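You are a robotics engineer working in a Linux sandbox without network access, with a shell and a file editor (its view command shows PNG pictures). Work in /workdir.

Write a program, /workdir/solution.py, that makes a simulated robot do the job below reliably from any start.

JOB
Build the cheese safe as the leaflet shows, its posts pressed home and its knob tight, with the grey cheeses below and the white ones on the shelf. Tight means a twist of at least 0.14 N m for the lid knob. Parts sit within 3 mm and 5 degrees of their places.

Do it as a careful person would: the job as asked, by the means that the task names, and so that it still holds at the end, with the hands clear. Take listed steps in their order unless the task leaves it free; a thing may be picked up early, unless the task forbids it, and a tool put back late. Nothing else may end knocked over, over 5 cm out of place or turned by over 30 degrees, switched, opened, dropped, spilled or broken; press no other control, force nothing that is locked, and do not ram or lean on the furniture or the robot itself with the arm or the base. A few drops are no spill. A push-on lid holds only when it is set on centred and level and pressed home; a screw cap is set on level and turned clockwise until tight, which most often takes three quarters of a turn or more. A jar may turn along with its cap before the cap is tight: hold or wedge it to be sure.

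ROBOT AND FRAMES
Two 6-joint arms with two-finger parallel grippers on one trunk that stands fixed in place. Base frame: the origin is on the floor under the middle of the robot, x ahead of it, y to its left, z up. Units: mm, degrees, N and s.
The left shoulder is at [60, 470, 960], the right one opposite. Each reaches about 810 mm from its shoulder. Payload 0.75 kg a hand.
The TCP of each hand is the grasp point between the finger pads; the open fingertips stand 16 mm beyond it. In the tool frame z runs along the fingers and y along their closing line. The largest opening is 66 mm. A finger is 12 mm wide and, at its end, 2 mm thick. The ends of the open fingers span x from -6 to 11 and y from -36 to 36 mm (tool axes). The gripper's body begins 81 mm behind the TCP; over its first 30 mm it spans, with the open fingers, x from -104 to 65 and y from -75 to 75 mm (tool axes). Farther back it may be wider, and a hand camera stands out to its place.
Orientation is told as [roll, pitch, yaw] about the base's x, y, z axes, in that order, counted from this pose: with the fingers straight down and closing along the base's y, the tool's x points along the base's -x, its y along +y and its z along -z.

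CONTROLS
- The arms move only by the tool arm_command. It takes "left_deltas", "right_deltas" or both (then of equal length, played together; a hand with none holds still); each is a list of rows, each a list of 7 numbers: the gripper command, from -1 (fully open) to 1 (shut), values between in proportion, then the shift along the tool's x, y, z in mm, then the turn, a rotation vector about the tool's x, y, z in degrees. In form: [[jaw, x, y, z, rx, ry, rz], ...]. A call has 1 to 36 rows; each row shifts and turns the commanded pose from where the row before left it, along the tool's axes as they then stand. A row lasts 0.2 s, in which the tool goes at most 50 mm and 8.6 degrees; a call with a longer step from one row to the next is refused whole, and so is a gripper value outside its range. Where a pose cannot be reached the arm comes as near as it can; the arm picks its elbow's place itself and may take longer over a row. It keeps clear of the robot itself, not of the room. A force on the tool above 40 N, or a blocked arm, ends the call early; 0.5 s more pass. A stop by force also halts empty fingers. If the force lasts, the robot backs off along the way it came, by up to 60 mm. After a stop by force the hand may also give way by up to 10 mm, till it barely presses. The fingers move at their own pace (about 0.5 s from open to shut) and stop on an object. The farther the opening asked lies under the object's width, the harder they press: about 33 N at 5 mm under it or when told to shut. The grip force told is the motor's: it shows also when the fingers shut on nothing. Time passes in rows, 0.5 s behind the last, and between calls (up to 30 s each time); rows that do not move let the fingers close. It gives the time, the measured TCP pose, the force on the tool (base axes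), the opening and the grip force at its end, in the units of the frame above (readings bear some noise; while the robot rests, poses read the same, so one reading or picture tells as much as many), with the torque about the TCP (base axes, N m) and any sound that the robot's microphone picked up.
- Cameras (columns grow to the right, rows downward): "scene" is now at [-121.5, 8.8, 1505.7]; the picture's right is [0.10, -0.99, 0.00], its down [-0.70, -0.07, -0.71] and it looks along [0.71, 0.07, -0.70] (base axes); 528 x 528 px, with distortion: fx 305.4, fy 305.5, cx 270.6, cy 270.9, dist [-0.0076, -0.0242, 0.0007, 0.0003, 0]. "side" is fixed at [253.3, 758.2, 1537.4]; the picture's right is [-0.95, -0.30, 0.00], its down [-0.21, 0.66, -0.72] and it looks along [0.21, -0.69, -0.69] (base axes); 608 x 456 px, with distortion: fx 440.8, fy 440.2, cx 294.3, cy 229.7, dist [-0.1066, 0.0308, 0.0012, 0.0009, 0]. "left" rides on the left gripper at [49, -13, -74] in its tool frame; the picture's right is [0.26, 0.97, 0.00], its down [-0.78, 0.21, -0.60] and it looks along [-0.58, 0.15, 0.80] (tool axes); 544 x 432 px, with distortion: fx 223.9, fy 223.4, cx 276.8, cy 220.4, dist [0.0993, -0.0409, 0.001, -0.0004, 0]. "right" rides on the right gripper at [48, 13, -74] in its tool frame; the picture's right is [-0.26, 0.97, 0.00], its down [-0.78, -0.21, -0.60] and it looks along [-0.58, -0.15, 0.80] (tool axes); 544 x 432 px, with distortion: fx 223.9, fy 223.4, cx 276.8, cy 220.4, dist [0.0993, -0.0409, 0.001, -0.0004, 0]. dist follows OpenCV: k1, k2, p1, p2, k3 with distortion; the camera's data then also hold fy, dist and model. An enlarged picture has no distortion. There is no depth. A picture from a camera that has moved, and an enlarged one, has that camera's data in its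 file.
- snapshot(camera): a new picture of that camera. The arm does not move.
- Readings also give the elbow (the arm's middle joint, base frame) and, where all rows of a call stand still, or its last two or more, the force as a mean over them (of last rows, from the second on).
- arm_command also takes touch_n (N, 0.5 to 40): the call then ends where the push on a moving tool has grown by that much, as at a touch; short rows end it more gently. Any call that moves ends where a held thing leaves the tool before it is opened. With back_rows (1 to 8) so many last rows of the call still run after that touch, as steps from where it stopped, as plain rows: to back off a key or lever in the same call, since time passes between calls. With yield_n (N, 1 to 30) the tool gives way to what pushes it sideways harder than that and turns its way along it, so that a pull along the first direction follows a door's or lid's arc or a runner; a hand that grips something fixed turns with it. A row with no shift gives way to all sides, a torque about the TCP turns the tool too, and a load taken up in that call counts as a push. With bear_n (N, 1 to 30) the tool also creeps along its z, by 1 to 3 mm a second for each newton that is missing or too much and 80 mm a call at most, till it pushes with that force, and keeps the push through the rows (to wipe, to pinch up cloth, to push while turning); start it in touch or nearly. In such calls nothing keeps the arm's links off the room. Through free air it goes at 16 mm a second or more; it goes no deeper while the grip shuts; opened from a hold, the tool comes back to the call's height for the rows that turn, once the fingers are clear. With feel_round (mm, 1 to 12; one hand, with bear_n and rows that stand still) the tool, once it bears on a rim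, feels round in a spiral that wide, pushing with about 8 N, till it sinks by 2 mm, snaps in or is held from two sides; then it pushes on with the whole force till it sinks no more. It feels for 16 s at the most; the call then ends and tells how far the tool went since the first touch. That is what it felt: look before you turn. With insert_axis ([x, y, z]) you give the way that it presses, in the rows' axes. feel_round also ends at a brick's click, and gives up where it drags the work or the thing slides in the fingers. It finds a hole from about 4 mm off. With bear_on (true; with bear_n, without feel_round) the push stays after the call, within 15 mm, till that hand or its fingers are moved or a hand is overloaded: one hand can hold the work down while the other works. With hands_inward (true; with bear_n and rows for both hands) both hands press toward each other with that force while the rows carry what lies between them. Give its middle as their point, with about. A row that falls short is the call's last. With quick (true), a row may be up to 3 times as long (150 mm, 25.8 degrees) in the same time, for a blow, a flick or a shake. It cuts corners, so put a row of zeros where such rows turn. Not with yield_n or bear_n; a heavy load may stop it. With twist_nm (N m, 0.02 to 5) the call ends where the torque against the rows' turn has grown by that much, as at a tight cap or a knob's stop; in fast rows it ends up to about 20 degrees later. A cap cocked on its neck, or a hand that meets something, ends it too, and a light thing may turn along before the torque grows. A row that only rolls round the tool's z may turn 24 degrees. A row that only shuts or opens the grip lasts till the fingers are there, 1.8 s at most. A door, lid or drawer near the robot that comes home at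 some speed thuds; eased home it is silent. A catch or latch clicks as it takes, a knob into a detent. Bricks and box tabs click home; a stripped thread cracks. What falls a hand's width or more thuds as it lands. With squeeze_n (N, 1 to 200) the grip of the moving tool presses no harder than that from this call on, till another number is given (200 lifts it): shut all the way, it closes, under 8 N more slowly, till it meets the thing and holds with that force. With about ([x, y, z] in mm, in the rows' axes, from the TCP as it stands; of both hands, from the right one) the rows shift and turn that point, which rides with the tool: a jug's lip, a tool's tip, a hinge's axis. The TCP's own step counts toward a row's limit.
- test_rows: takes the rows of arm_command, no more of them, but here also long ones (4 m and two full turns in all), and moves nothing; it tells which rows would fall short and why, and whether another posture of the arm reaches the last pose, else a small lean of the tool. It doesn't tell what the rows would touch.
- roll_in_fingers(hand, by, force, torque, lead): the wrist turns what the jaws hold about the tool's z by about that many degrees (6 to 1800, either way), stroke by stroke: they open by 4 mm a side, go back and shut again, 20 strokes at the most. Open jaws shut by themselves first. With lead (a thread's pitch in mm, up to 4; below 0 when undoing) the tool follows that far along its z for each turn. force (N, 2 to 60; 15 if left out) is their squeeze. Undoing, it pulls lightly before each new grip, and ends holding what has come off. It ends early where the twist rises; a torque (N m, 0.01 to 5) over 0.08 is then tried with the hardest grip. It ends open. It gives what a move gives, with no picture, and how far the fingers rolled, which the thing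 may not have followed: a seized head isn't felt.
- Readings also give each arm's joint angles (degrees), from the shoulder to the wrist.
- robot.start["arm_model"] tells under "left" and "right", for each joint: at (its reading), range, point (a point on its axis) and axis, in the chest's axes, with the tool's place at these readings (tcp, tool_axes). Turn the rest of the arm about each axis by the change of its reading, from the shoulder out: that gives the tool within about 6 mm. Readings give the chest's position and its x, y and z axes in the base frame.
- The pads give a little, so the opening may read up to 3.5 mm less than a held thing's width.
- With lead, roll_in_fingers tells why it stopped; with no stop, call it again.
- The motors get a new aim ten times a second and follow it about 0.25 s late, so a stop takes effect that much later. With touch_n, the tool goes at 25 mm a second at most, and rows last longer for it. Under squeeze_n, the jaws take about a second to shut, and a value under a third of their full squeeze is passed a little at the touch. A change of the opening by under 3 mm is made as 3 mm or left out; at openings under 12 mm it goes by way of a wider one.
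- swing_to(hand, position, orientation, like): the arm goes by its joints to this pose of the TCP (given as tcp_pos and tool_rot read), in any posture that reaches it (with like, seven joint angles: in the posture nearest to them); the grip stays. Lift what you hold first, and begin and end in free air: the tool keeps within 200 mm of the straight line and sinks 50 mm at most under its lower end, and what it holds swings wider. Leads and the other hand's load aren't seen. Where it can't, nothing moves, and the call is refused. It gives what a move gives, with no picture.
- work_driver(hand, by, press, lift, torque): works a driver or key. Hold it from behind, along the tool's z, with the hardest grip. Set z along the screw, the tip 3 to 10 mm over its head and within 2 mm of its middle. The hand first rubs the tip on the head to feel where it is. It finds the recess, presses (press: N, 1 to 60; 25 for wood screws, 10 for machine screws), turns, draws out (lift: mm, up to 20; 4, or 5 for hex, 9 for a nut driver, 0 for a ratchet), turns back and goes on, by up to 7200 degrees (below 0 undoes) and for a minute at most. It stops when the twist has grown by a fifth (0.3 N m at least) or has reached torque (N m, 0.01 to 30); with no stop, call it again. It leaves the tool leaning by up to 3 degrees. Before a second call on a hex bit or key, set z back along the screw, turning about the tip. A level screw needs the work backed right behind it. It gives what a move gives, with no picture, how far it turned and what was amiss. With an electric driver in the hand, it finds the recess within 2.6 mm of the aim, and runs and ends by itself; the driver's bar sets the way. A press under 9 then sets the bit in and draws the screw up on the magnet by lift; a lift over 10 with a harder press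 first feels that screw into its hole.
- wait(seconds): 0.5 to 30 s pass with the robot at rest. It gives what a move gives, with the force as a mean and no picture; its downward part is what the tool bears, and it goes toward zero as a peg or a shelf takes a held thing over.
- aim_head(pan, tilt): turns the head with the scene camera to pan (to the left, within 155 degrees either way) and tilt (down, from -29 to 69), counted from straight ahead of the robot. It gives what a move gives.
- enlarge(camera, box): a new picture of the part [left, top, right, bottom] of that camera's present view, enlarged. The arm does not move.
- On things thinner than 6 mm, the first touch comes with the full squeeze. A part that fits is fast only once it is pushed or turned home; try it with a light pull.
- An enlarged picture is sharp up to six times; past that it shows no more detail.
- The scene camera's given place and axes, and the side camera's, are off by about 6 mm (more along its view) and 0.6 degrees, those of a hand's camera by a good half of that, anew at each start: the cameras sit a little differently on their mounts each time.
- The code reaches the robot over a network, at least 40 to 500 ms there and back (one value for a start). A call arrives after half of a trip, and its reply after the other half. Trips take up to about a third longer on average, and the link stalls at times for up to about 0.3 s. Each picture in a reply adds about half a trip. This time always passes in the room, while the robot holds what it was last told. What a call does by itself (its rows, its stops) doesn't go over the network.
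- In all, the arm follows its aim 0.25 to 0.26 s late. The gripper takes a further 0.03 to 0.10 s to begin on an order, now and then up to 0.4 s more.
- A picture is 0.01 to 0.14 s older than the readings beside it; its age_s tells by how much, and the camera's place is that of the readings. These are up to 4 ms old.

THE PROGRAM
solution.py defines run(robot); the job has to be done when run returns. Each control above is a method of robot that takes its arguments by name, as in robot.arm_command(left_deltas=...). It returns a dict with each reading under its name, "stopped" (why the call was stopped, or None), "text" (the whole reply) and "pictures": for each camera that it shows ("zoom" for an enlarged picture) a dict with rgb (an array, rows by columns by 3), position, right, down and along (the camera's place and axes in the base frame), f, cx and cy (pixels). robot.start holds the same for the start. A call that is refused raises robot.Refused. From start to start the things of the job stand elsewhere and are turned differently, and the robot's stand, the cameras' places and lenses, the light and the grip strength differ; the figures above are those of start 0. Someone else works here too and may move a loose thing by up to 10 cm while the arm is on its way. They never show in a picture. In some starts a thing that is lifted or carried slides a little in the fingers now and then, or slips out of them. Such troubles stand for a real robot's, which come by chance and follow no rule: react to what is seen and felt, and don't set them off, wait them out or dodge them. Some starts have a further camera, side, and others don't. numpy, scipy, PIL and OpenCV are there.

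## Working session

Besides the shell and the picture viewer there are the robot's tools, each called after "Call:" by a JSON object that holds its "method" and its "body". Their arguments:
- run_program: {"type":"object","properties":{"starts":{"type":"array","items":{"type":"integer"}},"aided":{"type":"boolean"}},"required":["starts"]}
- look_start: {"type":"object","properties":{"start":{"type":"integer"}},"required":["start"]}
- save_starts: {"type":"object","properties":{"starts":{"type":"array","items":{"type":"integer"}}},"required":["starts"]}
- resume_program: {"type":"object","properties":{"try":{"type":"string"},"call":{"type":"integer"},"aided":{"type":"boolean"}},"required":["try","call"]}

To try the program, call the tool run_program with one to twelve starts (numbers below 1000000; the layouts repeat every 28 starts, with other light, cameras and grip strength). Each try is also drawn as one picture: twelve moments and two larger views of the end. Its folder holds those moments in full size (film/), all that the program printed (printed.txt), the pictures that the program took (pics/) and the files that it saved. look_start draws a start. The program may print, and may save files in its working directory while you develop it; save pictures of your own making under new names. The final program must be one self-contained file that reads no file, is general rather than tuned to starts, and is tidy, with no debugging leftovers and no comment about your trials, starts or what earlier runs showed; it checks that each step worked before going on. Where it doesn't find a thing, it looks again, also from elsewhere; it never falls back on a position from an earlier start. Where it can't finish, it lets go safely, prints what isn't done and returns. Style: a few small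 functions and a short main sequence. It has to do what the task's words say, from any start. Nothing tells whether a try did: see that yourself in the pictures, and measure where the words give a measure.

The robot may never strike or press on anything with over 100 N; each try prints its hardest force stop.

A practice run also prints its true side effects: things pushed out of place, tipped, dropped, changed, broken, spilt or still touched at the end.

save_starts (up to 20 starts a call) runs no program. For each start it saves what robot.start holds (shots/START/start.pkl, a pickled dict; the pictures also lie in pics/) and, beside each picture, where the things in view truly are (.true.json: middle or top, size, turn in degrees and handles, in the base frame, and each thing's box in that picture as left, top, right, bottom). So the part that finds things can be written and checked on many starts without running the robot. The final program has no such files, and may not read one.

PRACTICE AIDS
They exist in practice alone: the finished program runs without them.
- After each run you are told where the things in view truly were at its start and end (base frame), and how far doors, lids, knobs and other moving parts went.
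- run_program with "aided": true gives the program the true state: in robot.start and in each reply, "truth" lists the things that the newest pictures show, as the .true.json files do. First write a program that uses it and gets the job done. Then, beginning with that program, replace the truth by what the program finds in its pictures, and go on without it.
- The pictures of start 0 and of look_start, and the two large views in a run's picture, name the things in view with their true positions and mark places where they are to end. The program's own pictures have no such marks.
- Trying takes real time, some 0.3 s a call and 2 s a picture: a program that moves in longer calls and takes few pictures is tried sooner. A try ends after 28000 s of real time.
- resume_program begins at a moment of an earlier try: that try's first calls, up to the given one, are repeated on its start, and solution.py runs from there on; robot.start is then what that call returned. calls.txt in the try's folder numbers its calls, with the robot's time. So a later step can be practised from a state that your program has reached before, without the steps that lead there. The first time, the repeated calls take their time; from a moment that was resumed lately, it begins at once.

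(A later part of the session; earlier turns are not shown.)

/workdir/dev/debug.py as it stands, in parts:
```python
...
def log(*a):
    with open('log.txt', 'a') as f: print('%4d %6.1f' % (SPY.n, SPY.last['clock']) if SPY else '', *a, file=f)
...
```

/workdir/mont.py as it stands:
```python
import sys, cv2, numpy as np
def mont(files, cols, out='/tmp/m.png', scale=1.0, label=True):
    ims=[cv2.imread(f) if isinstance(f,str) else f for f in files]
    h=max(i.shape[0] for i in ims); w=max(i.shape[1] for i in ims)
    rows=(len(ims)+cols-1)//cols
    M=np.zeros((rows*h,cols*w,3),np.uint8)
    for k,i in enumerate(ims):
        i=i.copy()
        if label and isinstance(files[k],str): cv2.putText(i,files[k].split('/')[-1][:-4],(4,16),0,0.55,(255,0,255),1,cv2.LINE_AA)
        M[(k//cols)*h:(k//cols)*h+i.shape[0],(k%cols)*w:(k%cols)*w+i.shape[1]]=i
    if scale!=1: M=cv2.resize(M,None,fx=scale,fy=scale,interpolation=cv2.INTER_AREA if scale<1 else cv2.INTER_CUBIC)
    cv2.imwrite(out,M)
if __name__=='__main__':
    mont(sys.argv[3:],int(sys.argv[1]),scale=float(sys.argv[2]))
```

```bash
cd /workdir && cat src/70_kinds.py src/60_bench.py
```

```text
# ---------------------------------------------------------------- how each part is handled

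HOVER, RAIL, THREAD, TIGHT, LID_PLAY = 14, HIGH - 9, 3, .14, (1, 1, 0, 0, 0, .6)
SKEWS = [sign * np.array([0, lean, yaw]) for lean, yaw in ((0, 0), (0, 3), (0, 5), (2, 6), (4, 6), (7, 6.5))
         for sign in (1, -1)][1:]


class Kind:
    """How a part is handled. Grips are (tool pose on the part, cost); turns are its symmetries.

    It comes free of its holder after a lift by out, and meets the rim of its place at the height rim. Where the
    reach demands it, it may be taken with skewed jaws, or be left to slide the last of the way down its grooves.
    """

    def __init__(self, grips, turns, width, opening, out, rim, play, squeeze=200, guide=0, skews=SKEWS[:1], slides=(0,)):
        self.grips, self.turns = sorted(grips, key=lambda grip: grip[1]), turns
        self.width, self.opening, self.out, self.rim, self.squeeze = width, opening, out, rim, squeeze
        self.play, self.guide, self.skews, self.slides, self.release = np.array(play), guide, skews, slides, width + 10


def leaning(points, headings, tilts, rolls=(180, 0), depth=4):
    """Grips from these points, headings and tilts; those with the camera on top see more and are preferred."""
    return [(grip_at(point, heading, tilt, roll, depth), cost + (roll == 0))
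            for (point, cost), heading, tilt, roll in product(points, headings, tilts, rolls)]


def rail_grips(places, headings):
    """Grips on a panel's top rail. Held far off its middle, a panel swings in the fingers."""
    return leaning([((0, y, RAIL), (y / 25) ** 2) for y in places], headings, (0, 20, 30, 40, 50, 55, 60, 65, 70, 80), depth=7)


QUARTERS, ANY_TURN, IN_GROOVES = range(0, 360, 90), range(0, 360, 10), (.5, .7, 4, .5, .3, .3)
POST_FOOT = Kind(leaning([((0, 0, z), z / 30) for z in (25, 45, 65)], QUARTERS, range(30, 81, 10)), [0], 24, 44, 0, 0, STANDING)
ROUND = Kind(leaning([((0, 0, 19), 0)], [0], range(12, 70, 8), depth=3) + leaning([((0, 0, 18), 2)], [0], range(12, 70, 8), depth=7),
             ANY_TURN, 49, 64, 40, 0, STANDING * 2, squeeze=4.5)
KINDS = {
    'post': Kind(leaning([((0, 0, z), z / 200) for z in (60, 85, 110)], [0], range(30, 81, 10), [180]),
                 QUARTERS, 24, 44, 28, TENON, (.2, .2, 1, .2, .2, .5)),
    'grey cheese': ROUND, 'white cheese': ROUND,
    'end panel': Kind(rail_grips(range(-40, 41, 20), (90, -90)), [0], 6, 24, 32, POST_HIGH, IN_GROOVES,
                      guide=10, slides=(0, 10, 20)),
    'long panel': Kind(rail_grips(range(-75, 76, 15), [90]), (0, 180), 6, 30, 32, POST_HIGH, IN_GROOVES,
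                       guide=10, skews=SKEWS, slides=(0, 10, 20, 30)),
    'shelf': Kind(leaning([((0, 0, 32), 0)], range(0, 180, 10), range(20, 71, 10), depth=6),
                  (0, 180), 18, 36, 25, POST_HIGH - LEDGE_HIGH, (1.5, 1.5, 2, 1, 1, 1)),
    'lid': Kind(leaning([((0, 0, 24), 0)], range(0, 180, 10), range(20, 61, 8), depth=11), (0, 180), 8, 26, 25, LID_UNDER, (2, 2, 2, 1, 1, 1)),
    'knob': Kind(leaning([((0, 0, 25), 0)], [0], range(20, 61, 8)), ANY_TURN, 34, 52, 30, STUD - THREAD, (1, 1, 2, 1, 1, 0), squeeze=22)}


class Plan:
    """Which arm takes a thing by which grip, and which of the equal poses of its place it goes to."""

    def __init__(self, bench, thing, place, kind=None, arms=None, most=np.inf):
        kind = self.kind = kind or KINDS[thing.name]
        self.thing, self.origin = thing, Body(thing.name, thing.shape, thing.local, thing.parent)
        self.cost, self.arm, self.final, self.rim, self.troubles = most, None, True, kind.rim, 0
        rooms = bench.room(thing, extra=[place]), bench.room()
        for (grip, cost), arm in product(kind.grips, arms or bench.arms):
            cost += 5 * sum(grip is other for other in bench.shunned)
            more, last, end, way_out = self.ending(arm, rooms[0], place, grip, kind.slides, self.cost - cost)
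            starts = [(pose(grip[:3, 3], skew) @ pose(turn=grip[:3, :3]), kind.out, skew @ skew / 25) for skew in kind.skews]
            rest, first, start, way_in = self.station(arm, rooms[1], thing, starts, kind.opening, self.cost - cost - more)
            if cost + more + rest < self.cost:
                self.cost, self.arm, self.chosen, self.entry, self.exit = cost + more + rest, arm, grip, way_in, way_out
                self.grip, self.pick, self.slide = spin(first) @ grip, spin(first) @ start, end[2, 3] - grip[2, 3]
                self.held, self.picks = self.grip, [spin(first) @ pick for pick, *_ in starts]
                self.place = Body(place.name, place.shape, place.local @ spin(last - first), place.parent)

    def station(self, arm, room, body, choices, opening, most):
        """The cheapest of these tool poses on the body, in any of its turns, and the free way to it."""
        best = np.inf, None, None, None
        for (grip, rise, extra), turn in product(choices, self.kind.turns if most > 0 else ()):
            tool = body.pose @ spin(turn) @ grip
            cost, free = station_cost(arm, room, tool, opening, rise, min(best[0], most) - extra)
            if cost + extra < best[0]:
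                best = cost + extra, turn, grip, inverse(tool) @ free
        return best

    def ending(self, arm, room, place, grip, slides, most):
        ends = [(lifted(grip, slide), self.rim + HOVER - slide, slide / 8) for slide in slides]
        return self.station(arm, room, place, ends, self.kind.release, most)

    def ease(self):
        """Skewed jaws make a panel bind in its rack: they are skewed no more than the hand's true place demands."""
        high, slack = lifted(self.thing.pose, self.kind.out), inverse(self.arm.hand.local)
        self.pick = max(self.picks, key=lambda pick: min(self.arm.chain.spare(high @ pick @ slack), 6))

    def slid(self):
        return apart(self.held, inverse(self.thing.local)) > 13

    def adapt(self, bench):
        """Chooses anew how the thing goes to its place, as it now lies in the fingers."""
        grip, place = inverse(self.thing.local), self.place
        slides = range(0, 61, 10) if self.kind.guide and self.final else [0]
        _, turn, end, way_out = self.ending(self.arm, bench.room(self.thing, [place]), place, grip, slides, 80)
        if end is None:
            raise Trouble(f'the {place.name} has slid too far in the fingers')
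        self.held, self.exit, self.slide, place.local = grip, way_out, end[2, 3] - grip[2, 3], place.local @ spin(turn)

    def turn_back(self):
        """From now on the thing is bound for where it came from."""
        self.place, self.held, self.exit = self.origin, self.grip, self.entry
        self.final, self.rim, self.slide = False, self.kind.out - 12 if self.kind.rim else 0, 0

    def tool(self, rise=0, aside=(0, 0)):
        """The tool pose that holds the thing so far over its place."""
        return pose((*aside, rise)) @ self.place.pose @ inverse(self.thing.local)

    def height(self):
        return self.thing.at[2] - self.place.at[2]

    def astray(self):
        """How far the thing's corners lie aside from the line over its place."""
        corners = self.thing.shape.bounds * ((0, 0, 1) if self.kind.turns is ANY_TURN else 1)
        return np.linalg.norm((carry(self.thing.pose, corners) - carry(self.place.pose, corners))[:, :2], axis=1).max()

    def outline(self, rise):
        return around(self.thing.shape, lifted(self.place.pose, rise))


def around(shape, T):
    """Points around a thing at that pose."""
    return carry(T, shape.bounds + 20 * np.sign(shape.bounds - shape.middle))


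def choose(bench, things, place):
    """The best plan for one of these things; where the way by a resting place is better, the plan to go there."""
    best = min((Plan(bench, thing, place, most=60) for thing in things), key=lambda plan: plan.cost)
    cost = best.cost - 4
    for thing, spot in product(things, resting_places(bench, place) if cost > 4 else ()):
        first, home = Plan(bench, thing, spot, most=cost), (thing.local, thing.parent)
        thing.local, thing.parent = spot.local, spot.parent
        second = Plan(bench, thing, place, most=cost - first.cost)
        thing.local, thing.parent = home
        if first.arm and second.arm and thing.parent is not spot.parent:
            best, cost, first.final, first.rim = first, first.cost + second.cost, False, 0
    if best.arm is None:
        bench.miss(things[0], 'is out of reach')
    return best


def resting_places(bench, place):
    """Where one hand can leave a thing for the other."""
    if place.name == 'lid':
        return [Body('lid', place.shape, pose((-22, y, POST_HIGH)), bench.base) for y in (-35, 35)]
    if place.name in ('grey cheese', 'white cheese', 'knob'):
        spots = [Body(place.name, place.shape, pose((-4, y, TENON)), *bench.named('stand')) for y in (0, -60, 60)]
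        return [spot for spot in spots if Room([bench.base]).gap(spot.centre[None]) > 31]
    return []
# ---------------------------------------------------------------- the bench

PARK, WORK_TOP = np.array([-32, -5, 85, 0, 75, 0.]), 780
TRUNK = Body('trunk', holder_shape((-200, 205), (-500, 500), (0, 835)))
STANDING, WOBBLE = np.array([1, 1, .05, .03, .03, 1.]), np.array([.15, .15, .05, .03, .03, .1])
NUDGES, SLIPS = np.outer((2, 8), STANDING), np.outer((1, 4, 10), (1, .3, 1, .8, 2, .8))
ROLLS = (1.2, 1.2, .5, .1, .1, .1), (3, 3, 4, 12, 12, 12), (8, 8, 5, 12, 12, 12)


class Bench:
    """The arms, the cameras, the things, and what is believed of their poses."""

    def __init__(self, robot):
        self.robot, self.belief, self.watcher, self.plan = robot, Belief(), None, None
        self.things, self.misses, self.shunned, self.lost, self.mounted = [], [], [], {}, {}
        picture = robot.start['pictures']['scene']
        self.head = Body('head', local=picture_pose(picture))
        self.eye = Camera('scene', picture, np.eye(4), self.head)
        self.belief.doubt(self.eye, (5, 5, 8, .5, .5, .5))
        self.table = Body('table', SHAPES['table'], pose((0, 0, WORK_TOP)))
        self.arms = left, right = [Arm(robot, side, self.belief) for side in ('left', 'right')]
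        left.other, right.other = right, left

    @property
    def base(self):
        return self.named('base')[0]

    def named(self, name):
        return [thing for thing in self.things if thing.name == name]

    def add(self, name, local, parent):
        self.things.append(Body(name, SHAPES[name], local, parent))
        return self.things[-1]

    def hand_over(self, thing, parent, spread, local=None):
        """From now on the thing rides on that parent."""
        thing.put(thing.pose if local is None else parent.pose @ local, parent)
        self.belief.doubt(thing, spread, keep=0)

    def room(self, without=None, extra=()):
        return Room([self.table, TRUNK, *extra] + [thing for thing in self.things if thing is not without])

    def view(self, points, most=6):
        return View(self.eye.shoot(self.robot, points, most), self.eye)

    def bodies(self):
        """All that may hide a thing."""
        return [thing for thing in self.things if thing not in self.lost] + [part for arm in self.arms for part in arm.parts]

    def match(self, views, seen):
        """Fits the bodies to the views, leaving out those that don't fit; returns those that fit well."""
        while True:
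            fit = Fit(views, seen, self.bodies(), self.belief).search().polish()
            tried, seen = seen, [body for body in seen if fit.shows(body, .4)]
            if seen and all(body in seen or fit.count(body)[0] < 25 for body in tried):
                self.belief.learn(fit)
                return [body for body in seen if fit.shows(body, .7)]
            fit.undo()
            if not seen:
                return []

    def seek(self, views, thing, arm):
        """Looks for a thing with more and more doubt of its pose, and takes the best fit; tells whether there is one.

        A cheese's outline tells its middle well but hardly its lean, so its turn is left as it was.
        """
        held, cheese, fits = thing is arm.load, thing.shape is CHEESE, []
        known, turn = self.belief.cover, thing.local[:3, :3]
        for level, spread in enumerate(ROLLS if cheese else SLIPS if held else NUDGES):
            self.belief.cover = known.copy()
            self.belief.doubt(thing, spread, frame=arm.pinch if held and not cheese else pose(thing.centre))
            fit = Fit(views, [thing], self.bodies(), self.belief).search().polish()
            if fit.shows(thing, .45):
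                fits.append((fit.count(thing)[1] - .07 * level, level, fit, self.belief.cover))
            fit.undo()
            if fits and fits[-1][0] > .8:
                break
        _, level, fit, self.belief.cover = max(fits, default=(0, 0, None, known))
        if fit:
            self.belief.learn(fit)
        if cheese and level:
            thing.local = pose(carry(thing.local, CHEESE.middle), turn) @ pose(-CHEESE.middle)
            self.belief.doubt(thing, (1.5, 1.5, 1.5, .1, .1, .1), keep=0)
        return fit is not None

    def panorama(self):
        """Three enlarged pictures side by side, which show the whole work top."""
        wide, side = self.eye.size[0], self.eye.size[0] / 3
        top = round(self.eye.project(carry(self.table.pose, [(490, 0, 30)]))[0][0, 1] - side / 2)
        tiles = [self.robot.enlarge(camera='scene', box=[k * side, top, (k + 1) * side, top + side])['pictures']['zoom']
                 for k in (0, 2, 1)]
        whole = {**tiles[2], 'cx': tiles[2]['cx'] + wide, 'rgb': np.tile(tiles[2]['rgb'], (1, 3, 1))}
        for tile in tiles:
            s = whole['f'] / tile['f']
            warp = np.array([[s, 0, whole['cx'] - s * tile['cx']], [0, s, whole['cy'] - s * tile['cy']]])
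            cv2.warpAffine(tile['rgb'], warp, whole['rgb'].shape[1::-1], whole['rgb'], borderMode=cv2.BORDER_TRANSPARENT)
        return View(whole, self.eye)

    def look(self, arm, wanted=(), points=None, loose=None):
        """Corrects the poses of the hand, its load and the things; the head and a watching hand look at the points.

        The load and a loose thing may have moved, so they are fitted after the rest.
        """
        views, found = [arm.view()], []
        if points is not None:
            views += [self.view(points)] + [other.view(points) for other in self.arms if other is self.watcher]
        for view in views:
            found += self.match([view], [thing for thing in self.things if thing not in (arm.load, loose)])
        for thing in wanted:
            if thing.shape is CHEESE and np.linalg.norm(thing.centre - arm.hand.at) > 35:
                check_stance(self, views, thing)
            if thing not in found and not self.seek(views, thing, arm):
                if thing is arm.load:
                    raise Trouble(f'the {thing.name} is not seen in the hand')
                self.miss(thing)

    def miss(self, thing, why='is not where it was'):
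        self.lost[thing] = [thing.pose]
        self.misses.append(thing.pose)
        raise Trouble(f'the {thing.name} {why}')

    def travel(self, arm, tool):
        """Takes the hand to the tool pose. Where the other one is in the way and holds nothing, it is parked first."""
        for mover, goal in ((arm, tool), (arm.other, arm.other.chain.tool(PARK)), (arm, tool)):
            mover.swing(mover.command)
            path = route(mover, self.room(mover.load, mover.other.parts), mover.chain.joints(goal))
            if path is not None:
                self.watcher = None if self.watcher is mover else self.watcher
                mover.follow(path)
                mover.learn_lag(.2)
                if mover is arm:
                    return
            elif not arm.other.jaw:
                break
        raise Trouble('there is no clear way')

    def watch(self, arm, points, tool):
        """Brings the idle hand to where it sees the points from another side than the one that works with this tool pose."""
        other, middle, spots = arm.other, points.mean(0), []
        other.jaw, working = WIDEST, arm.parts + [Body('hand', GRIPPER, T) for T in (tool, backed(tool, 50))]
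        room, busy, sight = self.room(extra=working), Room(working), unit(middle - arm.camera.at)
        for heading, tilt, far in product(range(-120, 121, 15), (45, 55, 65, 75), (170, 220)):
            spot = backed(pose(middle + (0, 0, 35), aim(heading, tilt, 180)), far)
            (q, cost), eye = strain(other.chain, spot), (spot @ other.mount)[:3, 3]
            if cost < 1 and busy.gaps(spot[None, :3, 3]).min() > 80 and room.clearance(other.chain, q, WIDEST) > 35:
                spots.append((cost + 3 * hidden(eye, points, arm.parts).mean() + (unit(middle - eye) @ sight) ** 2, spot))
        for _, spot in sorted(spots, key=lambda spot: spot[0])[:8]:
            if route(other, room, other.chain.joints(spot), least=.9):
                with suppress(Trouble):
                    self.travel(other, spot)
                    self.watcher = other
                    return
                return self.park(other)

    def park(self, *arms):
        for arm in arms:
            if np.abs(arm.joints - PARK).max() > 5:
                self.travel(arm, arm.chain.tool(PARK))

    def calibrate(self, arm):
        """Finds the camera's place on the hand from the fingers, and the joints' offsets from the kit."""
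        middle = self.base.at
        for tilt, heading, opening in ((15, 25, WIDEST), (35, -15, 18)):
            spot = np.array([middle[0] - 110, middle[1] / 2 - 170 * arm.chain.sign, middle[2] + 230])
            arm.jaw = opening
            self.travel(arm, pose(spot, aim(heading * arm.chain.sign, tilt, 180)))
            views = [arm.view()]
            self.match(views, arm.fingers)
            if len(self.match(views, self.things)) < 3:
                raise Trouble(f'the {arm.name} hand does not see the kit')
        self.park(arm)
```

```bash
cd /workdir && cat src/20_shapes.py src/50_plan.py
```

```text
# ---------------------------------------------------------------- the kit and the gripper

POST_HIGH, TENON, HIGH, POST_X, POST_Y, DISC_Y = 130, 16, 128, 65, 95, 45
BASE_HIGH, FOOT, LEDGE_HIGH, SHELF_THICK, LID_UNDER, LID_TOP, STUD = 42, 14, 68.6, 4.6, 8, 16.6, 10
CORNERS = box((POST_X, -POST_X), (POST_Y, -POST_Y), [0])
STAND, ROW = ((-16, 16), (-110, 110), (0, TENON)), (-90, -30, 30, 90)
STUD_BLOCK = lathe((3.5, LID_TOP), (3.5, 26))


def base_shape():
    holes = [corner + 7.3 * np.array([[1, 1, 0], [-1, 1, 0], [-1, -1, 0], [1, -1, 0]]) for corner in CORNERS]
    return Shape(soft=[rounded((-85, 85), (-115, 115), (-25, 0), 3)],
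                 drawn=holes + [ring(28, 0, y=y) for y in (-DISC_Y, DISC_Y)],
                 solids=[((-85, 85), (-115, 115), (-BASE_HIGH, 0), 0)])


def post_blocks():
    horn = np.vstack([box((3.5, 12), (3.5, 12), (0, POST_HIGH - 6)), box((6, 12), (6, 12), [POST_HIGH])])
    return [carry(spin(yaw), horn) for yaw in (0, 90, 180, 270)] + [box((-6, 6), (-6, 6), (0, POST_HIGH - .2))]


def post_shape():
    tenon = (-7, 7), (-7, 7), (-TENON, 0)
    return Shape(sharp=post_blocks() + [box(*tenon)], solids=[((-12, 12), (-12, 12), (0, POST_HIGH), 0), (*tenon, 0)])


def row_shape():
    return Shape(sharp=[block + (0, y, TENON) for block, y in product(post_blocks(), ROW)] + [box(*STAND)],
                 solids=[(*STAND[:2], (0, TENON + POST_HIGH), 0)])


def panel_shape(half, *ledges):
    inner = half - 17
    stile = np.vstack([box((-3, 3), (inner, half - 3), (0, HIGH)), box((-3, 3), (inner, half), (3, HIGH - 3))])
    rails = [box((-3, 3), (-inner, inner), zs) for zs in ((0, 17), (HIGH - 17, HIGH))]
    return Shape(sharp=[stile, stile * (1, -1, 1)] + rails + [box(*ledge) for ledge in ledges],
                 plain=[box((-.3, .3), (-inner, inner), (17, HIGH - 17))],
                 solids=[(*ranges, 0) for ranges in (((-3, 3), (-half, half), (0, HIGH)), *ledges)])


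def shelf_shape():
    slats = [box((-90.5, 90.5), (y - 8.2, y + 8.2), (0, 4)) for y in range(-42, 43, 21)]
    battens = [box((x - 6, x + 6), (-50.5, 50.5), (4, 7)) for x in (-84, 0, 84)]
    return Shape(sharp=slats + battens, soft=[lathe((6, 7), (6, 23)), lathe((6, 22), (9, 26), (9, 38), (6, 42))],
                 plain=[lathe((28, 4), (28, SHELF_THICK)) + (x, 0, 0) for x in (-DISC_Y, DISC_Y)],
                 drawn=[ring(28, SHELF_THICK, x=x) for x in (-DISC_Y, DISC_Y)],
                 solids=[((-90.5, 90.5), (-50.5, 50.5), (0, 6), 0), ((-9, 9), (-9, 9), (0, 42), 9)])


def lid_shape():
    return Shape(soft=[rounded((-85, 85), (-115, 115), (LID_UNDER, LID_TOP), 1.6), STUD_BLOCK],
                 solids=[((-85, 85), (-115, 115), (LID_UNDER, LID_TOP - 3), 0)])


def round_shape(*profiles, drawn=()):
    radius, high = np.vstack(profiles).max(0)
    return Shape(soft=[lathe(*profile) for profile in profiles], drawn=drawn,
                 solids=[((-radius, radius), (-radius, radius), (0, high), radius)])


def holder_shape(*ranges):
    return Shape(plain=[box(*ranges)], solids=[(*ranges, 0)])


CHEESE = round_shape([(20.3, 0), (23, 3), (24.5, 12), (24.5, 20), (23, 29), (20.3, 32)])
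SHAPES = {
    'base': base_shape(), 'post': post_shape(), 'row of posts': row_shape(), 'shelf': shelf_shape(), 'lid': lid_shape(),
    'end panel': panel_shape(58, ((-12.5, -3), (-45, 45), (LEDGE_HIGH - 8, LEDGE_HIGH))), 'long panel': panel_shape(88),
    'grey cheese': CHEESE, 'white cheese': CHEESE,
    'knob': round_shape([(10, 0), (10, 11)], [(12.3, 14.3), (17, 19.7), (17, 29.7), (12, 36)]),
    'stud': Shape(soft=[STUD_BLOCK]), 'rack': holder_shape((-11, 11), (-40, 40), (0, 21)), 'stand': holder_shape(*STAND),
    'table': holder_shape((300, 1200), (-1000, 1000), (-60, 0))}

WIDEST, TIP = 66, 15.7
FINGER = [taper(((-2, 8.1), (0, 1.5), TIP), ((-20.4, 18), (5.25, 23.9), -35)),
          taper(((-20.4, 18), (5.25, 23.9), -35), ((-28, 30), (6, 29), -56)), box((-26, 28), (6, 24), (-81, -56))]
PALM = [box((-28, 28), (-75, 75), (-104, -80)), box((-58, 28), (-21, 21), (-136, -104)),
        taper(((-104, -60), (-31, 31), -96), ((-100, -56), (-31, 31), -132))]
GRIPPER = Shape(plain=PALM + [lathe((36, -220), (36, -136))],
                solids=[((-104, 66), (-35, 35), (-220, -72), 0), ((-30, 30), (-75, 75), (-104, TIP), 0)])
LIMB = Shape(plain=[lathe((40, 0), (40, 300))], solids=[((-40, 40), (-40, 40), (0, 300), 40)])
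FINGER_SKIN = np.vstack([skin(block, 10) for block in FINGER])
PALM_SKIN = np.vstack([skin(block, 14) for block in PALM + [box((44, 66), (-23, 23), (-95, -72))]])


def finger_shape(side):
    blocks = [block * (1, side, 1) for block in FINGER]
    return Shape(soft=blocks[:1], plain=blocks[1:])

# ---------------------------------------------------------------- choosing grips and ways

def aim(heading, tilt, roll=0):
    """The turn of a tool that leans from straight down by tilt, toward that heading."""
    return about(2, heading) @ about(1, -tilt) @ DOWN @ about(2, roll)


def grip_at(point, heading, tilt, roll, depth=4):
    """A tool pose with the point between the pads, so far beyond the TCP."""
    return pose(point, aim(heading, tilt, roll)) @ pose((-3, 0, -depth))


def lifted(T, rise):
    return pose((0, 0, rise)) @ T


def backed(T, way):
    return T @ pose((0, 0, -way))


class Room:
    """The solids that an arm has to keep clear of."""

    def __init__(self, things):
        solids = [(thing.pose, np.array(solid[:3]), solid[3]) for thing in things for solid in thing.shape.solids]
        self.back = np.array([inverse(T @ pose(ranges.mean(1))) for T, ranges, _ in solids])
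        self.radius = np.array([radius for *_, radius in solids])
        self.half = np.array([np.ptp(ranges, axis=1) / 2 - (radius, radius, 0) for _, ranges, radius in solids])

    def gaps(self, points, k=slice(None)):
        """The distance from each solid to each point."""
        own = points @ self.back[k, :3, :3].transpose(0, 2, 1) + self.back[k, None, :3, 3]
        out = np.maximum(np.abs(own) - self.half[k, None], 0)
        return np.hypot(np.maximum(np.hypot(out[..., 0], out[..., 1]) - self.radius[k, None], 0), out[..., 2])

    def gap(self, points, weights=1):
        middle = points.mean(0, keepdims=True)
        near = self.gaps(middle)[:, 0] < np.linalg.norm(points - middle, axis=1).max() + 40
        return (self.gaps(points, near) * weights).min(initial=40)

    def clearance(self, chain, q, opening):
        """How far the hand and the forearm stay off; the fingertips' gaps count more, as they are known best."""
        tool, (_, _, elbow, wrist, *_), _ = chain.links(q)
        fingers = np.vstack([(FINGER_SKIN + (0, opening / 2, 0)) * (1, side, 1) for side in (1, -1)])
        limb = np.vstack([np.linspace(carry(tool, (0, 0, -150)), wrist, 3), np.linspace(wrist, elbow, 10)])
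        return min(self.gap(carry(tool, fingers), np.interp(fingers[:, 2], (-40, 10), (1, 2.5))),
                   self.gap(carry(tool, PALM_SKIN)), self.gaps(limb).min() - 36)


def strain(chain, tool):
    """The joint angles for a tool pose, and a cost that grows near the ends of the reach and the joints."""
    spare, q = chain.spare(tool), chain.joints(tool)
    play = min((q - LIMITS[:, 0]).min(), (LIMITS[:, 1] - q).min())
    return q, (12 / spare) ** 2 + (9 / play) ** 2 if spare > 3 and play > 5 else np.inf


def station_cost(arm, room, tool, opening, rise, most=np.inf):
    """The cost of taking or leaving a thing with this tool pose, and the free pose to come from and go to."""
    (q, cost), (high, more) = strain(arm.chain, tool), strain(arm.chain, lifted(tool, rise))
    cost = max(cost, more) + (np.abs(q - high).max() / 60) ** 2
    if cost >= most:
        return np.inf, None
    gap = room.clearance(arm.chain, q, opening)
    if gap < 1 or cost + (10 / gap) ** 2 >= most:
        return np.inf, None
    ways = []
    for out in (backed(tool, 50), lifted(backed(tool, 35), 25), lifted(tool, 45), lifted(backed(tool, 20), 55)):
        (end, extra), middle = strain(arm.chain, out), arm.chain.joints(between(tool, out, 2)[0])
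        if extra < np.inf:
            stops = (middle, 1), (end, 1.5), (raised(arm.chain, end, 35), 2), (raised(arm.chain, end, 70), 2)
            gaps = [gap] + [room.clearance(arm.chain, joints, opening) / share for joints, share in stops]
            ways.append((cost + extra / 4 + (10 / max(min(gaps), .1)) ** 2, out))
    return min(ways, key=lambda way: way[0], default=(np.inf, None))


def raised(chain, q, rise):
    """The joints with the tool that much higher, and drawn in as far as the reach needs."""
    tool = lifted(chain.tool(q), rise)
    wrist = carry(tool, (0, 0, -HAND)) - chain.shoulder
    share = min(1, np.sqrt(max(585 ** 2 - wrist[2] ** 2, 1)) / np.hypot(*wrist[:2]))
    return np.clip(chain.joints(pose((*(share - 1) * wrist[:2], 0)) @ tool), LIMITS[:, 0] + 8, LIMITS[:, 1] - 8)


def route(arm, room, goal, least=.2):
    """Tool poses on a clear way to the goal's joint angles, led over the things as far as needed; or None."""
    chain, start = arm.chain, arm.joints
    load = [carry(arm.load.local, points) for points in arm.load.shape.skins()] if arm.load else []

    def gap(q):
        return min([room.clearance(chain, q, max(arm.jaw, arm.opening))] + [room.gap(carry(chain.tool(q), p)) for p in load])

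    ends, ways = [(chain.tool(q), gap(q)) for q in (start, goal)], []
    up, down = ([q] + [raised(chain, q, rise) for rise in range(28, 200, 28)] for q in (start, goal))
    for first, last in sorted(product((0, 1, 2, 4, 7), repeat=2), key=sum):
        knots = up[:first + 1] + down[last::-1]
        path = [q for a, b in zip(knots, knots[1:])
                for q in np.linspace(a, b, int(max(np.abs(b - a) * (9, 9, 8, 4, 4, 3)) / 20) + 2)[1:]]
        tools = [chain.tool(q) for q in path]
        wanted = [min([22] + [.8 * free + .1 * apart(end, tool) for end, free in ends]) for tool in tools]
        ways.append((min((gap(q) + 1) / (need + 1) for q, need in zip(path, wanted)), tools))
        if ways[-1][0] >= 1:
            break
    share, tools = max(ways, key=lambda way: way[0])
    return tools if share > least else None
```

```bash
cd /workdir && ls runs/032_start140/ | head; ls runs/032_start140/ov | awk -F_ '$1>=1030 && $1<=1075' | head -60; sed -n 1,200p dev/debug.py
```

```text
calls.txt
ck
film
film.png
log.txt
ov
pano
pics
printed.txt
solution.py
1035.jpg
1036.jpg
1037.jpg
1046.jpg
1047.jpg
1048.jpg
1052.jpg
1053.jpg
1054.jpg
1056.jpg
1057.jpg
1058.jpg
1060.jpg
1061.jpg
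1062.jpg
1064.jpg
1065.jpg
1066.jpg

# ================================================================ dev only
import pickle, time, os, warnings, traceback
warnings.filterwarnings('ignore')
np.set_printoptions(precision=2, suppress=True, linewidth=220)
LOG = []
NAMES = {'cheese safe base':'base','corner post':'post','end panel':'end panel','long panel':'long panel','slatted shelf':'shelf','grey goat cheese':'grey cheese','white goat cheese':'white cheese','cheese safe lid':'lid','lid knob':'knob'}
class Spy:
    Refused = None
    def __init__(s, robot):
        s.r, s.start, s.n, s.truth, s.last, s.Refused, s.pics = robot, robot.start, 0, robot.start.get('truth'), robot.start, robot.Refused, 0
    def __getattr__(s, k):
        if k.startswith('__') or k == 'r': raise AttributeError(k)
        def call(**a):
            s.n += 1
            r = getattr(s.r, k)(**a)
            if r.get('truth'): s.truth = r['truth']
            if 'clock' in r: s.last = r
            if k == 'enlarge': s.pics += 1
            extra = [l for l in r['text'].split('\n') if k != 'enlarge' and not l.startswith(('clock', 'left_', 'right_', 'chest', 'head pan', 'truth', 'left joints', 'right joints', 'taken'))]
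            if extra or r.get('stopped'): log('TEXT', k, r.get('stopped'), [e[:200] for e in extra], repr(r.get('heard')))
            return r
        return call
    def __getstate__(s): return dict(n=s.n, truth=s.truth, last={k: v for k, v in s.last.items() if k != 'pictures'}, pics=s.pics)
SPY = None
def log(*a):
    with open('log.txt', 'a') as f: print('%4d %6.1f' % (SPY.n, SPY.last['clock']) if SPY else '', *a, file=f)
def overlay(fit, view):
    s = 2
    im = cv2.resize(view.rgb[..., ::-1].copy(), None, fx=s, fy=s, interpolation=cv2.INTER_CUBIC) if getattr(view, 'im', None) is None else view.im
    for m, h in fit.met.items():
        if m.view is view:
            for p, ok in zip(view.project(carry(m.body.pose, m.own))[0], h):
                cv2.circle(im, tuple(int(x) for x in np.clip((p + .5) * s - .5, -999, 9999) * 16), 20, (255, 0, 0) if ok else (0, 0, 255), -1, cv2.LINE_AA, 4)
    view.im = im
    os.makedirs('ov', exist_ok=True)
    cv2.imwrite('ov/%04d.jpg' % view.n, im, [1, 80])
_view = View.__init__
def view_init(s, *a): _view(s, *a); s.n = SPY.n if SPY else 0
View.__init__ = view_init
_polish = Fit.polish
def polish(s, *a, **k):
    _polish(s, *a, **k)
    if len(s.free) == 1 and s.free[0].parent is None and s.free[0].shape: return s
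    per = ' '.join('%s:%d/%.2f' % (b.name[:5], *s.count(b)) for b in s.seen if s.count(b)[0])
    sh = s.shift.reshape(-1, 6)
    big = ' '.join('%s(%.1f,%.1f)' % (b.name[:5], np.linalg.norm(x[:3]), np.linalg.norm(x[3:])) for b, x in zip(s.free, sh) if np.abs(x * (1, 1, 1, 2, 2, 2)).max() > .5)
    log('  fit', [v.name[0] + '%d' % v.f for v in s.views], per, '|', big, '| chi %.0f' % (s.shift @ np.linalg.solve(s.prior, s.shift) if len(sh) else 0))
    for v in s.views: overlay(s, v)
    return s
Fit.polish = polish
def force(s): return np.array(SPY.last[s.name + '_ft_force'])
def logged(name):
    fn = getattr(Arm, name)
    def wrapper(s, goal, *a, **k):
        fn(s, goal, *a, **k)
        h, T = s.hand.pose, goal[-1] if name == 'follow' else goal
        log('  move' if name == 'follow' else '  inch', s.name[0], len(goal) if name == 'follow' else 0, 'at', h[:3, 3].round(1), 'err', h[:3, 3] - T[:3, 3], step_of(h @ inverse(T))[3:], 'F', force(s), 'op', s.opening, *[np.round(x, 1) for x in (*a, *k.values()) if np.any(x)])
    setattr(Arm, name, wrapper)
logged('follow'); logged('inch')
_swing = Arm.swing
def swing(s, command):
    out = _swing(s, command)
    if out is None: log('REFUSED swing')
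    return out
Arm.swing = swing
_settle = Arm.settle
def settle(s, *a, **k):
    n = SPY.n; out = _settle(s, *a, **k); log('  settled %.2f' % out, SPY.n - n, 'trim', s.trim[1:, :3].round(2).tolist()); return out
Arm.settle = settle
def true_pose(t):
    c, n = t['centre'], NAMES.get(t['name']); z0, z1 = t['foot_top_z']
    return n, {'base': spin(t['yaw'] + 90, (*c[:2], z1)), 'post': spin(t['yaw'], (*c[:2], z1 - 130)), 'end panel': pose((c[0] + 6.7, c[1], z0), (0, -1.9, 0)), 'long panel': spin(t['yaw'] + 90, (*c[:2], z0)),
            'shelf': spin(t['yaw'], (*c[:2], z0)), 'lid': spin(t['yaw'] + 90, (*c[:2], z0))}.get(n, spin(0, (*c[:2], z0)))
def report(bench, tag=''):
    log('STATE', tag, 'offs', *[a.offsets for a in bench.arms], 'cam', *[step_of(inverse(a.mount) @ a.camera.local) for a in bench.arms], 'eye', step_of(bench.eye.local), 'table', bench.table.at[2].round(1))
def register():
    import sys, types
    m = sys.modules['sol'] = types.ModuleType('sol')
    for k, v in list(globals().items()):
        if isinstance(v, type) and v.__module__ in (__name__, 'sol', 'builtins') and k[0].isupper(): v.__module__ = 'sol'; setattr(m, k, v)
def save(bench, tag):
    os.makedirs('ck', exist_ok=True); pickle.dump(bench, open('ck/%s.pkl' % tag, 'wb')); log('CHECKPOINT', tag, 'call', SPY.n)
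def begin(robot, ck=None):
    global SPY
    SPY = Spy(robot); register()
    if ck is None: return Bench(SPY)
    bench = pickle.load(open(ck, 'rb'))
    SPY.n = bench.robot.__dict__['n']; bench.robot = SPY
    for a in bench.arms: a.robot = SPY
    for a in bench.arms: a.read(robot.start if 'left_joint angles' in robot.start else SPY.wait(seconds=.5))
    for t in bench.things: t.shape = SHAPES[t.name]
    bench.lost = dict(bench.lost)
    if isinstance(bench.mounted, list): bench.mounted, bench.misses = dict(enumerate(bench.mounted)), []
    bench.arms[0].other, bench.arms[1].other = bench.arms[::-1]
    return bench
_match = Bench.match
def match(s, views, seen, *a):
    out = _match(s, views, seen, *a)
    os.makedirs('views', exist_ok=True)
    for v in views:
        bodies = s.things + [p for a in s.arms for p in (a.hand, *a.fingers)]
        pickle.dump(dict(name=v.name, rgb=cv2.imencode('.jpg', v.rgb[..., ::-1], [1, 97])[1], f=v.f, cx=v.axis[0], cy=v.axis[1], T=v.pose, bodies=[(b.name, b.pose, b.parent.name) for b in bodies], truth=SPY.truth), open('views/%04d.pkl' % v.n, 'wb'))
    return out
Bench.match = match
def truth(*names): log('TRUTH', [(NAMES[t['name']], *t['centre'], t['tilt'], t['yaw']) for t in SPY.truth or [] if NAMES.get(t['name']) in names])
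def traced(name, after=None):
    fn = globals()[name]
    def wrapper(*a, **k):
        log('>', name); t = time.time()
        out = fn(*a, **k)
        if after: after(out, *a)
        return out
    globals()[name] = wrapper
def rel(plan): return step_of(inverse(plan.place.pose) @ plan.thing.pose)
def told(p, *a):
    T, U = p.thing.pose @ p.pick, p.place.pose @ p.grip
    log('PLAN', p.thing.name, p.arm.name, 'final' if p.final else 'RELAY', 'cost %.1f' % p.cost, 'grip', p.grip[:3, 3], 'tilt %.0f' % (180 - lean_of(T)), 'roll', 180 * int(T[2, 0] > 0), 'head', *['%.0f' % np.degrees(np.arctan2(X[1, 2], X[0, 2])) for X in (T, U)], 'spare', *['%.0f' % p.arm.chain.spare(X) for X in (T, U)], 'slide %.0f' % p.slide)
traced('choose', told)
for _n in ('line_up', 'sink', 'set_on_stud'): traced(_n, lambda out, *a: (log('REL', out, a[2:], rel(a[1])), near_truth(a[1])))
def near_truth(plan):
    c = carry(plan.thing.pose, plan.thing.shape.bounds.mean(0)); ts = [t for t in SPY.truth or [] if NAMES.get(t['name']) == plan.thing.name]; tb = [t for t in SPY.truth or [] if NAMES.get(t['name']) == 'base']
    if ts and tb:
        t = min(ts, key=lambda t: np.linalg.norm(t['centre'] - c)); B = plan.place.line()[-2].pose
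        log('   TRUE in base', carry(inverse(true_pose(tb[0])[1]), t['centre']).round(1), 'tilt', t['tilt'], 'yaw', wrap(t['yaw'] - tb[0]['yaw'], 90), '| believed', carry(inverse(B), c).round(1), '| base', tb[0]['centre'], tb[0]['yaw'], B[:3, 3].round(1))
traced('leave', lambda out, bench, plan: (log('LEFT', plan.thing.name, rel(plan), 'sits', sits(plan.thing, plan.place, 2)), near_truth(plan)))
for _n in ('grasp', 'press_home', 'put_in', 'withdraw', 'put_back', 'centre_lid'): traced(_n)
traced('look_at_lid', lambda out, bench, arm: log('LID', step_of(inverse(bench.base.pose) @ bench.named('lid')[0].pose), [(t['centre'], t['yaw']) for t in SPY.truth or [] if NAMES.get(t['name']) in ('base', 'lid')]))
traced('find', lambda T, bench, view, name, *a: log('FOUND', name, None if T is None else (T[:3, 3].round(), round(yaw_of(T)), round(lean_of(T))), [t['centre'] for t in SPY.truth or [] if NAMES.get(t['name']) == name]))
_panorama = Bench.panorama
def panorama(bench):
    v = _panorama(bench); os.makedirs('pano', exist_ok=True)
    if SPY.truth: SPY.snapshot(camera='scene')
    pickle.dump(dict(name='scene', rgb=cv2.imencode('.png', v.rgb[..., ::-1])[1], f=v.f, cx=v.axis[0], cy=v.axis[1], T=v.pose, truth=SPY.truth, bodies=[(b.name, b.pose, b.parent.name) for b in bench.things]), open('pano/%04d.pkl' % v.n, 'wb'))
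    return v
Bench.panorama = panorama
def trouble_init(s, *a):
    Exception.__init__(s, *a); log('TROUBLE', *a, '@', '<'.join(f.name for f in traceback.extract_stack()[-2:-9:-1] if f.name not in ('wrapper', 'follow', 'run', 'persist', '<module>'))); TROUBLES.append(1)
TROUBLES = []
Trouble.__init__ = trouble_init
_tight = is_tight
def is_tight(twists):
    if len(twists) != is_tight.n: is_tight.n = len(twists); log('TWIST', twists[-1])
    return _tight(twists)
is_tight.n = 0
```

```bash
cd /workdir && python3 mont.py 3 0.55 runs/032_start140/ov/{1047,1048,1053,1054,1065,1066}.jpg
```

```text
(no output)
```

View /tmp/m.png

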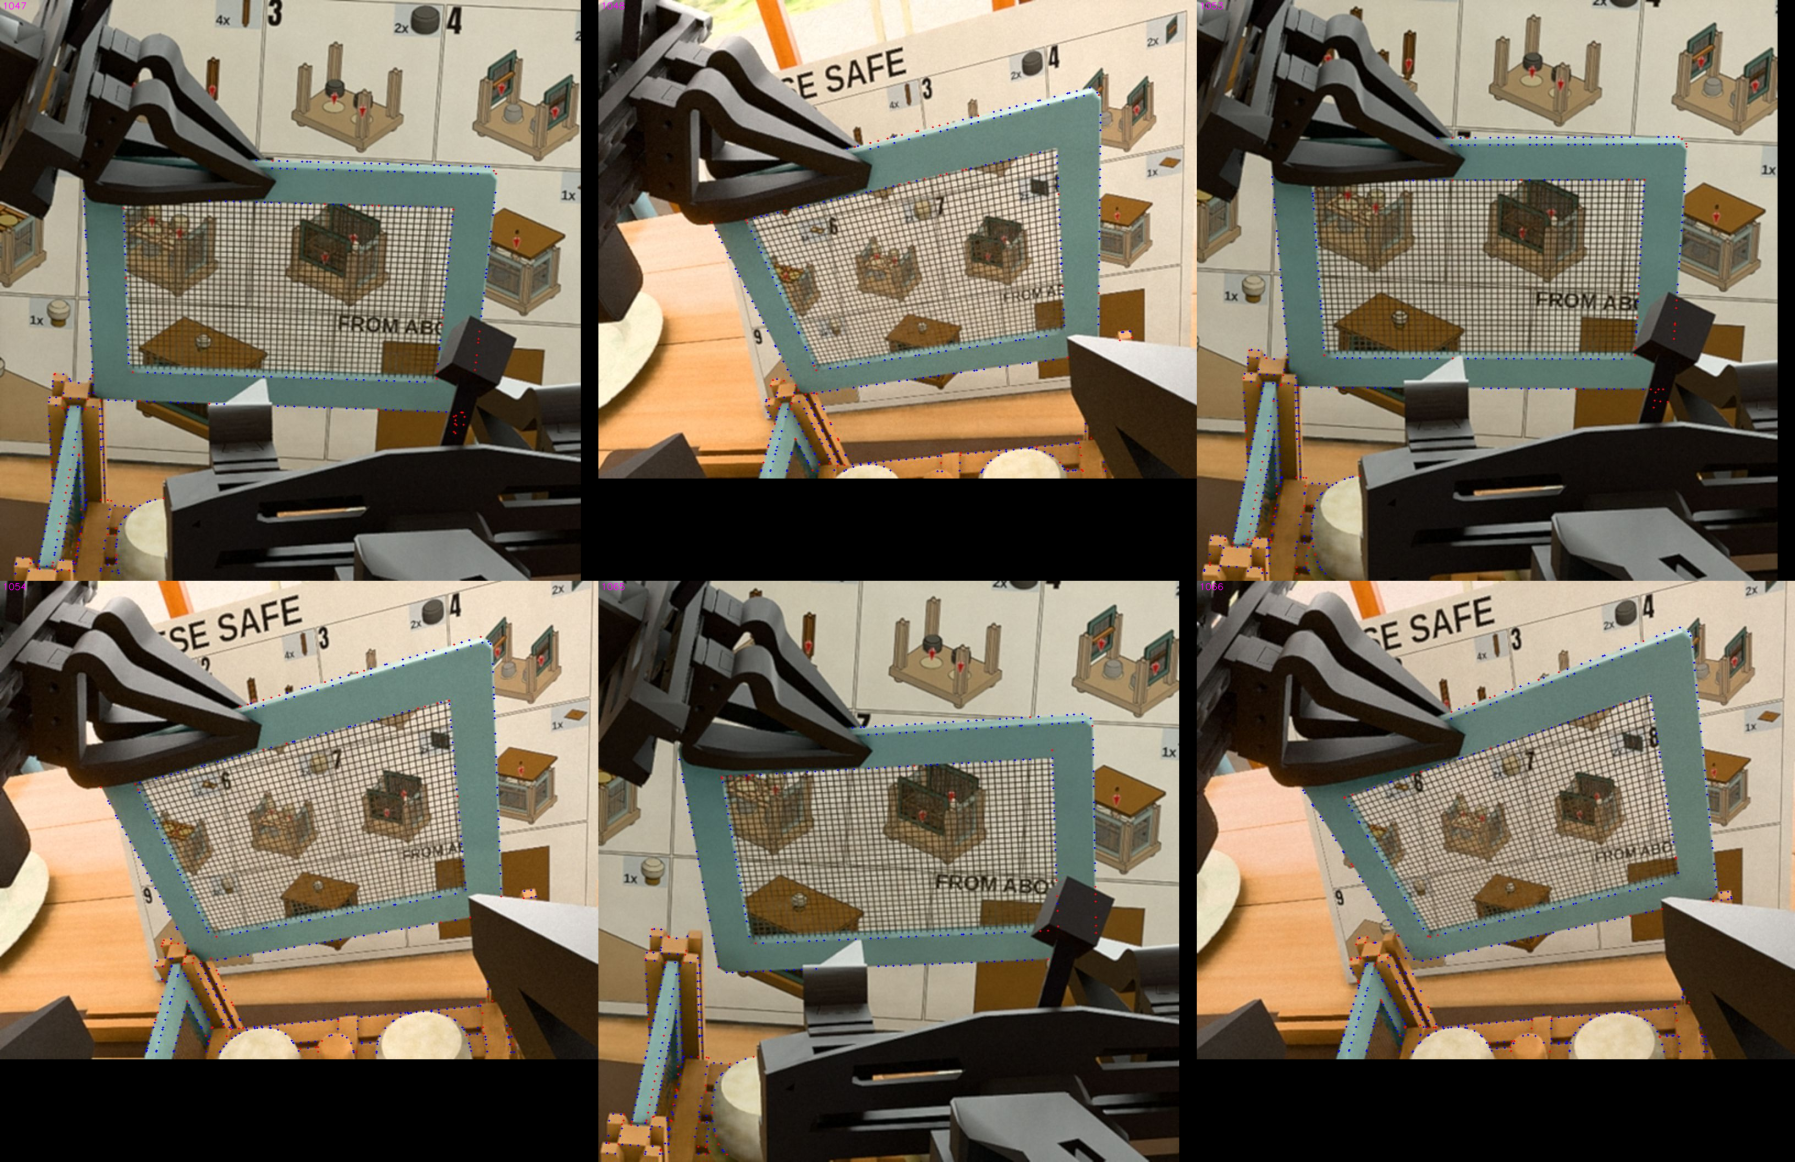

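```bash
cd /workdir && cat > dev/fin.py <<'EOF'
import re,sys,glob,numpy as np
def rot(a): a=np.radians(a); return np.array([[np.cos(a),-np.sin(a)],[np.sin(a),np.cos(a)]])
for f in sorted(glob.glob(f'/workdir/runs/{sys.argv[1]}*/log.txt')):
    L=[l for l in open(f) if ' TRUTH ' in l]
    if not L: continue
    T=eval(L[-1].split('TRUTH',1)[1])
    b=[t for t in T if t[0]=='base']
    if not b: print(f,'no base'); continue
    b=b[0]; ps=np.array([t[1:3] for t in T if t[0]=='post'])
    c=(np.array(b[1:3])+ps.sum(0))/(1+len(ps)) if len(ps)==4 else np.array(b[1:3])
    yaw=b[5]+90
    if len(ps)==4:
        loc=(ps-c)@rot(yaw); nom=np.sign(loc)*(65,95)
        yaw+=np.degrees((nom[:,0]*loc[:,1]-nom[:,1]*loc[:,0]).sum()/(nom**2).sum())
    out=[]
    for t in T:
        if t[0] in('grey cheese','white cheese','shelf','lid'):
            p=(np.array(t[1:3])-c)@rot(yaw)
            if 'cheese' in t[0]: p[1]-=45*np.sign(p[1])
            out.append('%s(%.1f,%.1f)%s'%(t[0][0],*p,'!' if np.hypot(*p)>2.2 else '')+('y%.0f'%((t[5]-yaw+45)%90-45) if t[0] in('shelf','lid') else ''))
    print(f.split('/')[-2][9:],' '.join(out))
EOF
python3 dev/fin.py 032; python3 dev/fin.py 028; head -5 runs/032_start140/calls.txt | cut -c1-300
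```

```text
140 s(-0.4,0.6)y1 g(0.9,-0.3) g(1.2,-0.6) w(0.3,1.5) w(0.0,0.7) l(-93.3,-248.1)!y-9
141 s(-1.9,-2.1)!y-0 g(0.7,-2.0) g(-0.5,-2.0) w(-2.6,-1.1)! w(-1.3,-2.0)! l(-1.0,1.0)y-1
145 s(-1.2,0.9)y-0 g(-0.1,-0.4) g(1.1,-0.6) w(0.2,0.6) w(-2.8,0.2)! l(-1.2,0.9)y-0
146 s(-0.7,-1.2)y0 g(1.9,0.8) g(1.0,-0.1) w(2.2,-0.8)! w(0.2,-0.6) l(0.0,0.0)y-2
147 s(-0.5,-2.0)y0 g(0.6,-0.0) g(-1.4,-1.8)! w(0.5,-0.6) w(0.0,-0.9) l(-1.7,-0.1)y0
151 s(-1.2,-0.7)y-0 g(0.2,0.1) g(0.8,-0.3) w(-0.4,-1.1) w(-1.3,-1.6) l(-0.7,1.2)y-0
152 s(-0.6,0.1)y0 g(1.6,0.1) g(-0.7,0.8) w(0.4,-1.8) w(1.3,0.6) l(-0.6,0.1)y-2
158 s(0.6,-0.4)y0 g(-1.1,-0.4) g(0.3,-0.4) w(2.3,-1.3)! w(1.0,-1.3) l(-1.4,0.5)y-1
159 s(-0.4,-0.8)y0 g(-1.1,1.2) g(0.2,0.2) w(1.2,0.2) w(-1.0,-0.8) l(-0.4,-0.8)y-1
162 s(0.8,-0.1)y-0 g(1.3,1.3) g(1.0,1.6) w(2.1,0.7) w(2.5,-0.6)! l(-0.1,-1.2)y-1
112 s(-1.7,-0.8)y0 g(0.1,0.2) g(-0.4,-1.2) w(-1.3,-0.1) w(-1.0,-0.7) l(1.2,-2.1)!y-39
113 s(-1.0,-0.6)y0 g(-1.1,1.4) g(1.1,-0.6) w(-1.9,-0.6) w(-0.1,-1.6) l(1.0,0.4)y-1
115 s(0.7,-1.2)y0 g(-0.4,0.6) g(-0.5,-0.4) w(2.1,-2.1)! w(0.3,-0.6) l(0.7,-1.2)y-1
117 s(0.0,0.0)y-0 g(1.1,-0.1) g(1.8,-0.6) w(-1.1,0.1) w(-1.0,-0.6) l(0.7,-1.2)y-1
118 s(-1.9,-0.8)y-0 g(1.4,1.9)! g(1.3,-0.1) w(0.8,-2.3)! w(-1.2,-0.7) l(-0.7,-1.6)y-1
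130 s(-58.0,382.9)!y2 g(-0.5,-0.4) g(-0.5,-0.4) w(-104.3,141.2)! w(-3.0,220.7)! l(-42.1,-383.0)!y1
131 s(-0.1,2.0)y-0 g(-0.4,1.0) g(1.4,0.0) w(-152.5,159.3)! w(-20.7,231.5)! l(-63.2,-219.1)!y2
132 s(0.2,-1.3)y0 g(0.9,-1.7) g(0.3,-2.0) w(-1.2,-2.3)! w(1.3,-2.1)! l(-2.2,2.2)!y0
134 s(0.0,-0.2)y-0 g(0.4,1.2) g(0.5,-0.5) w(-0.6,0.4) w(0.6,0.2) l(0.0,-0.2)y-2
138 s(-0.5,-0.3)y-0 g(0.9,-0.6) g(0.1,-0.4) w(0.6,-2.6)! w(0.7,-1.6) l(-1.5,-0.1)y-1
1 0.9 s swing_to
2 8.9 s arm_command
3 10.1 s arm_command
4 11.0 s swing_to
5 19.0 s arm_command
```

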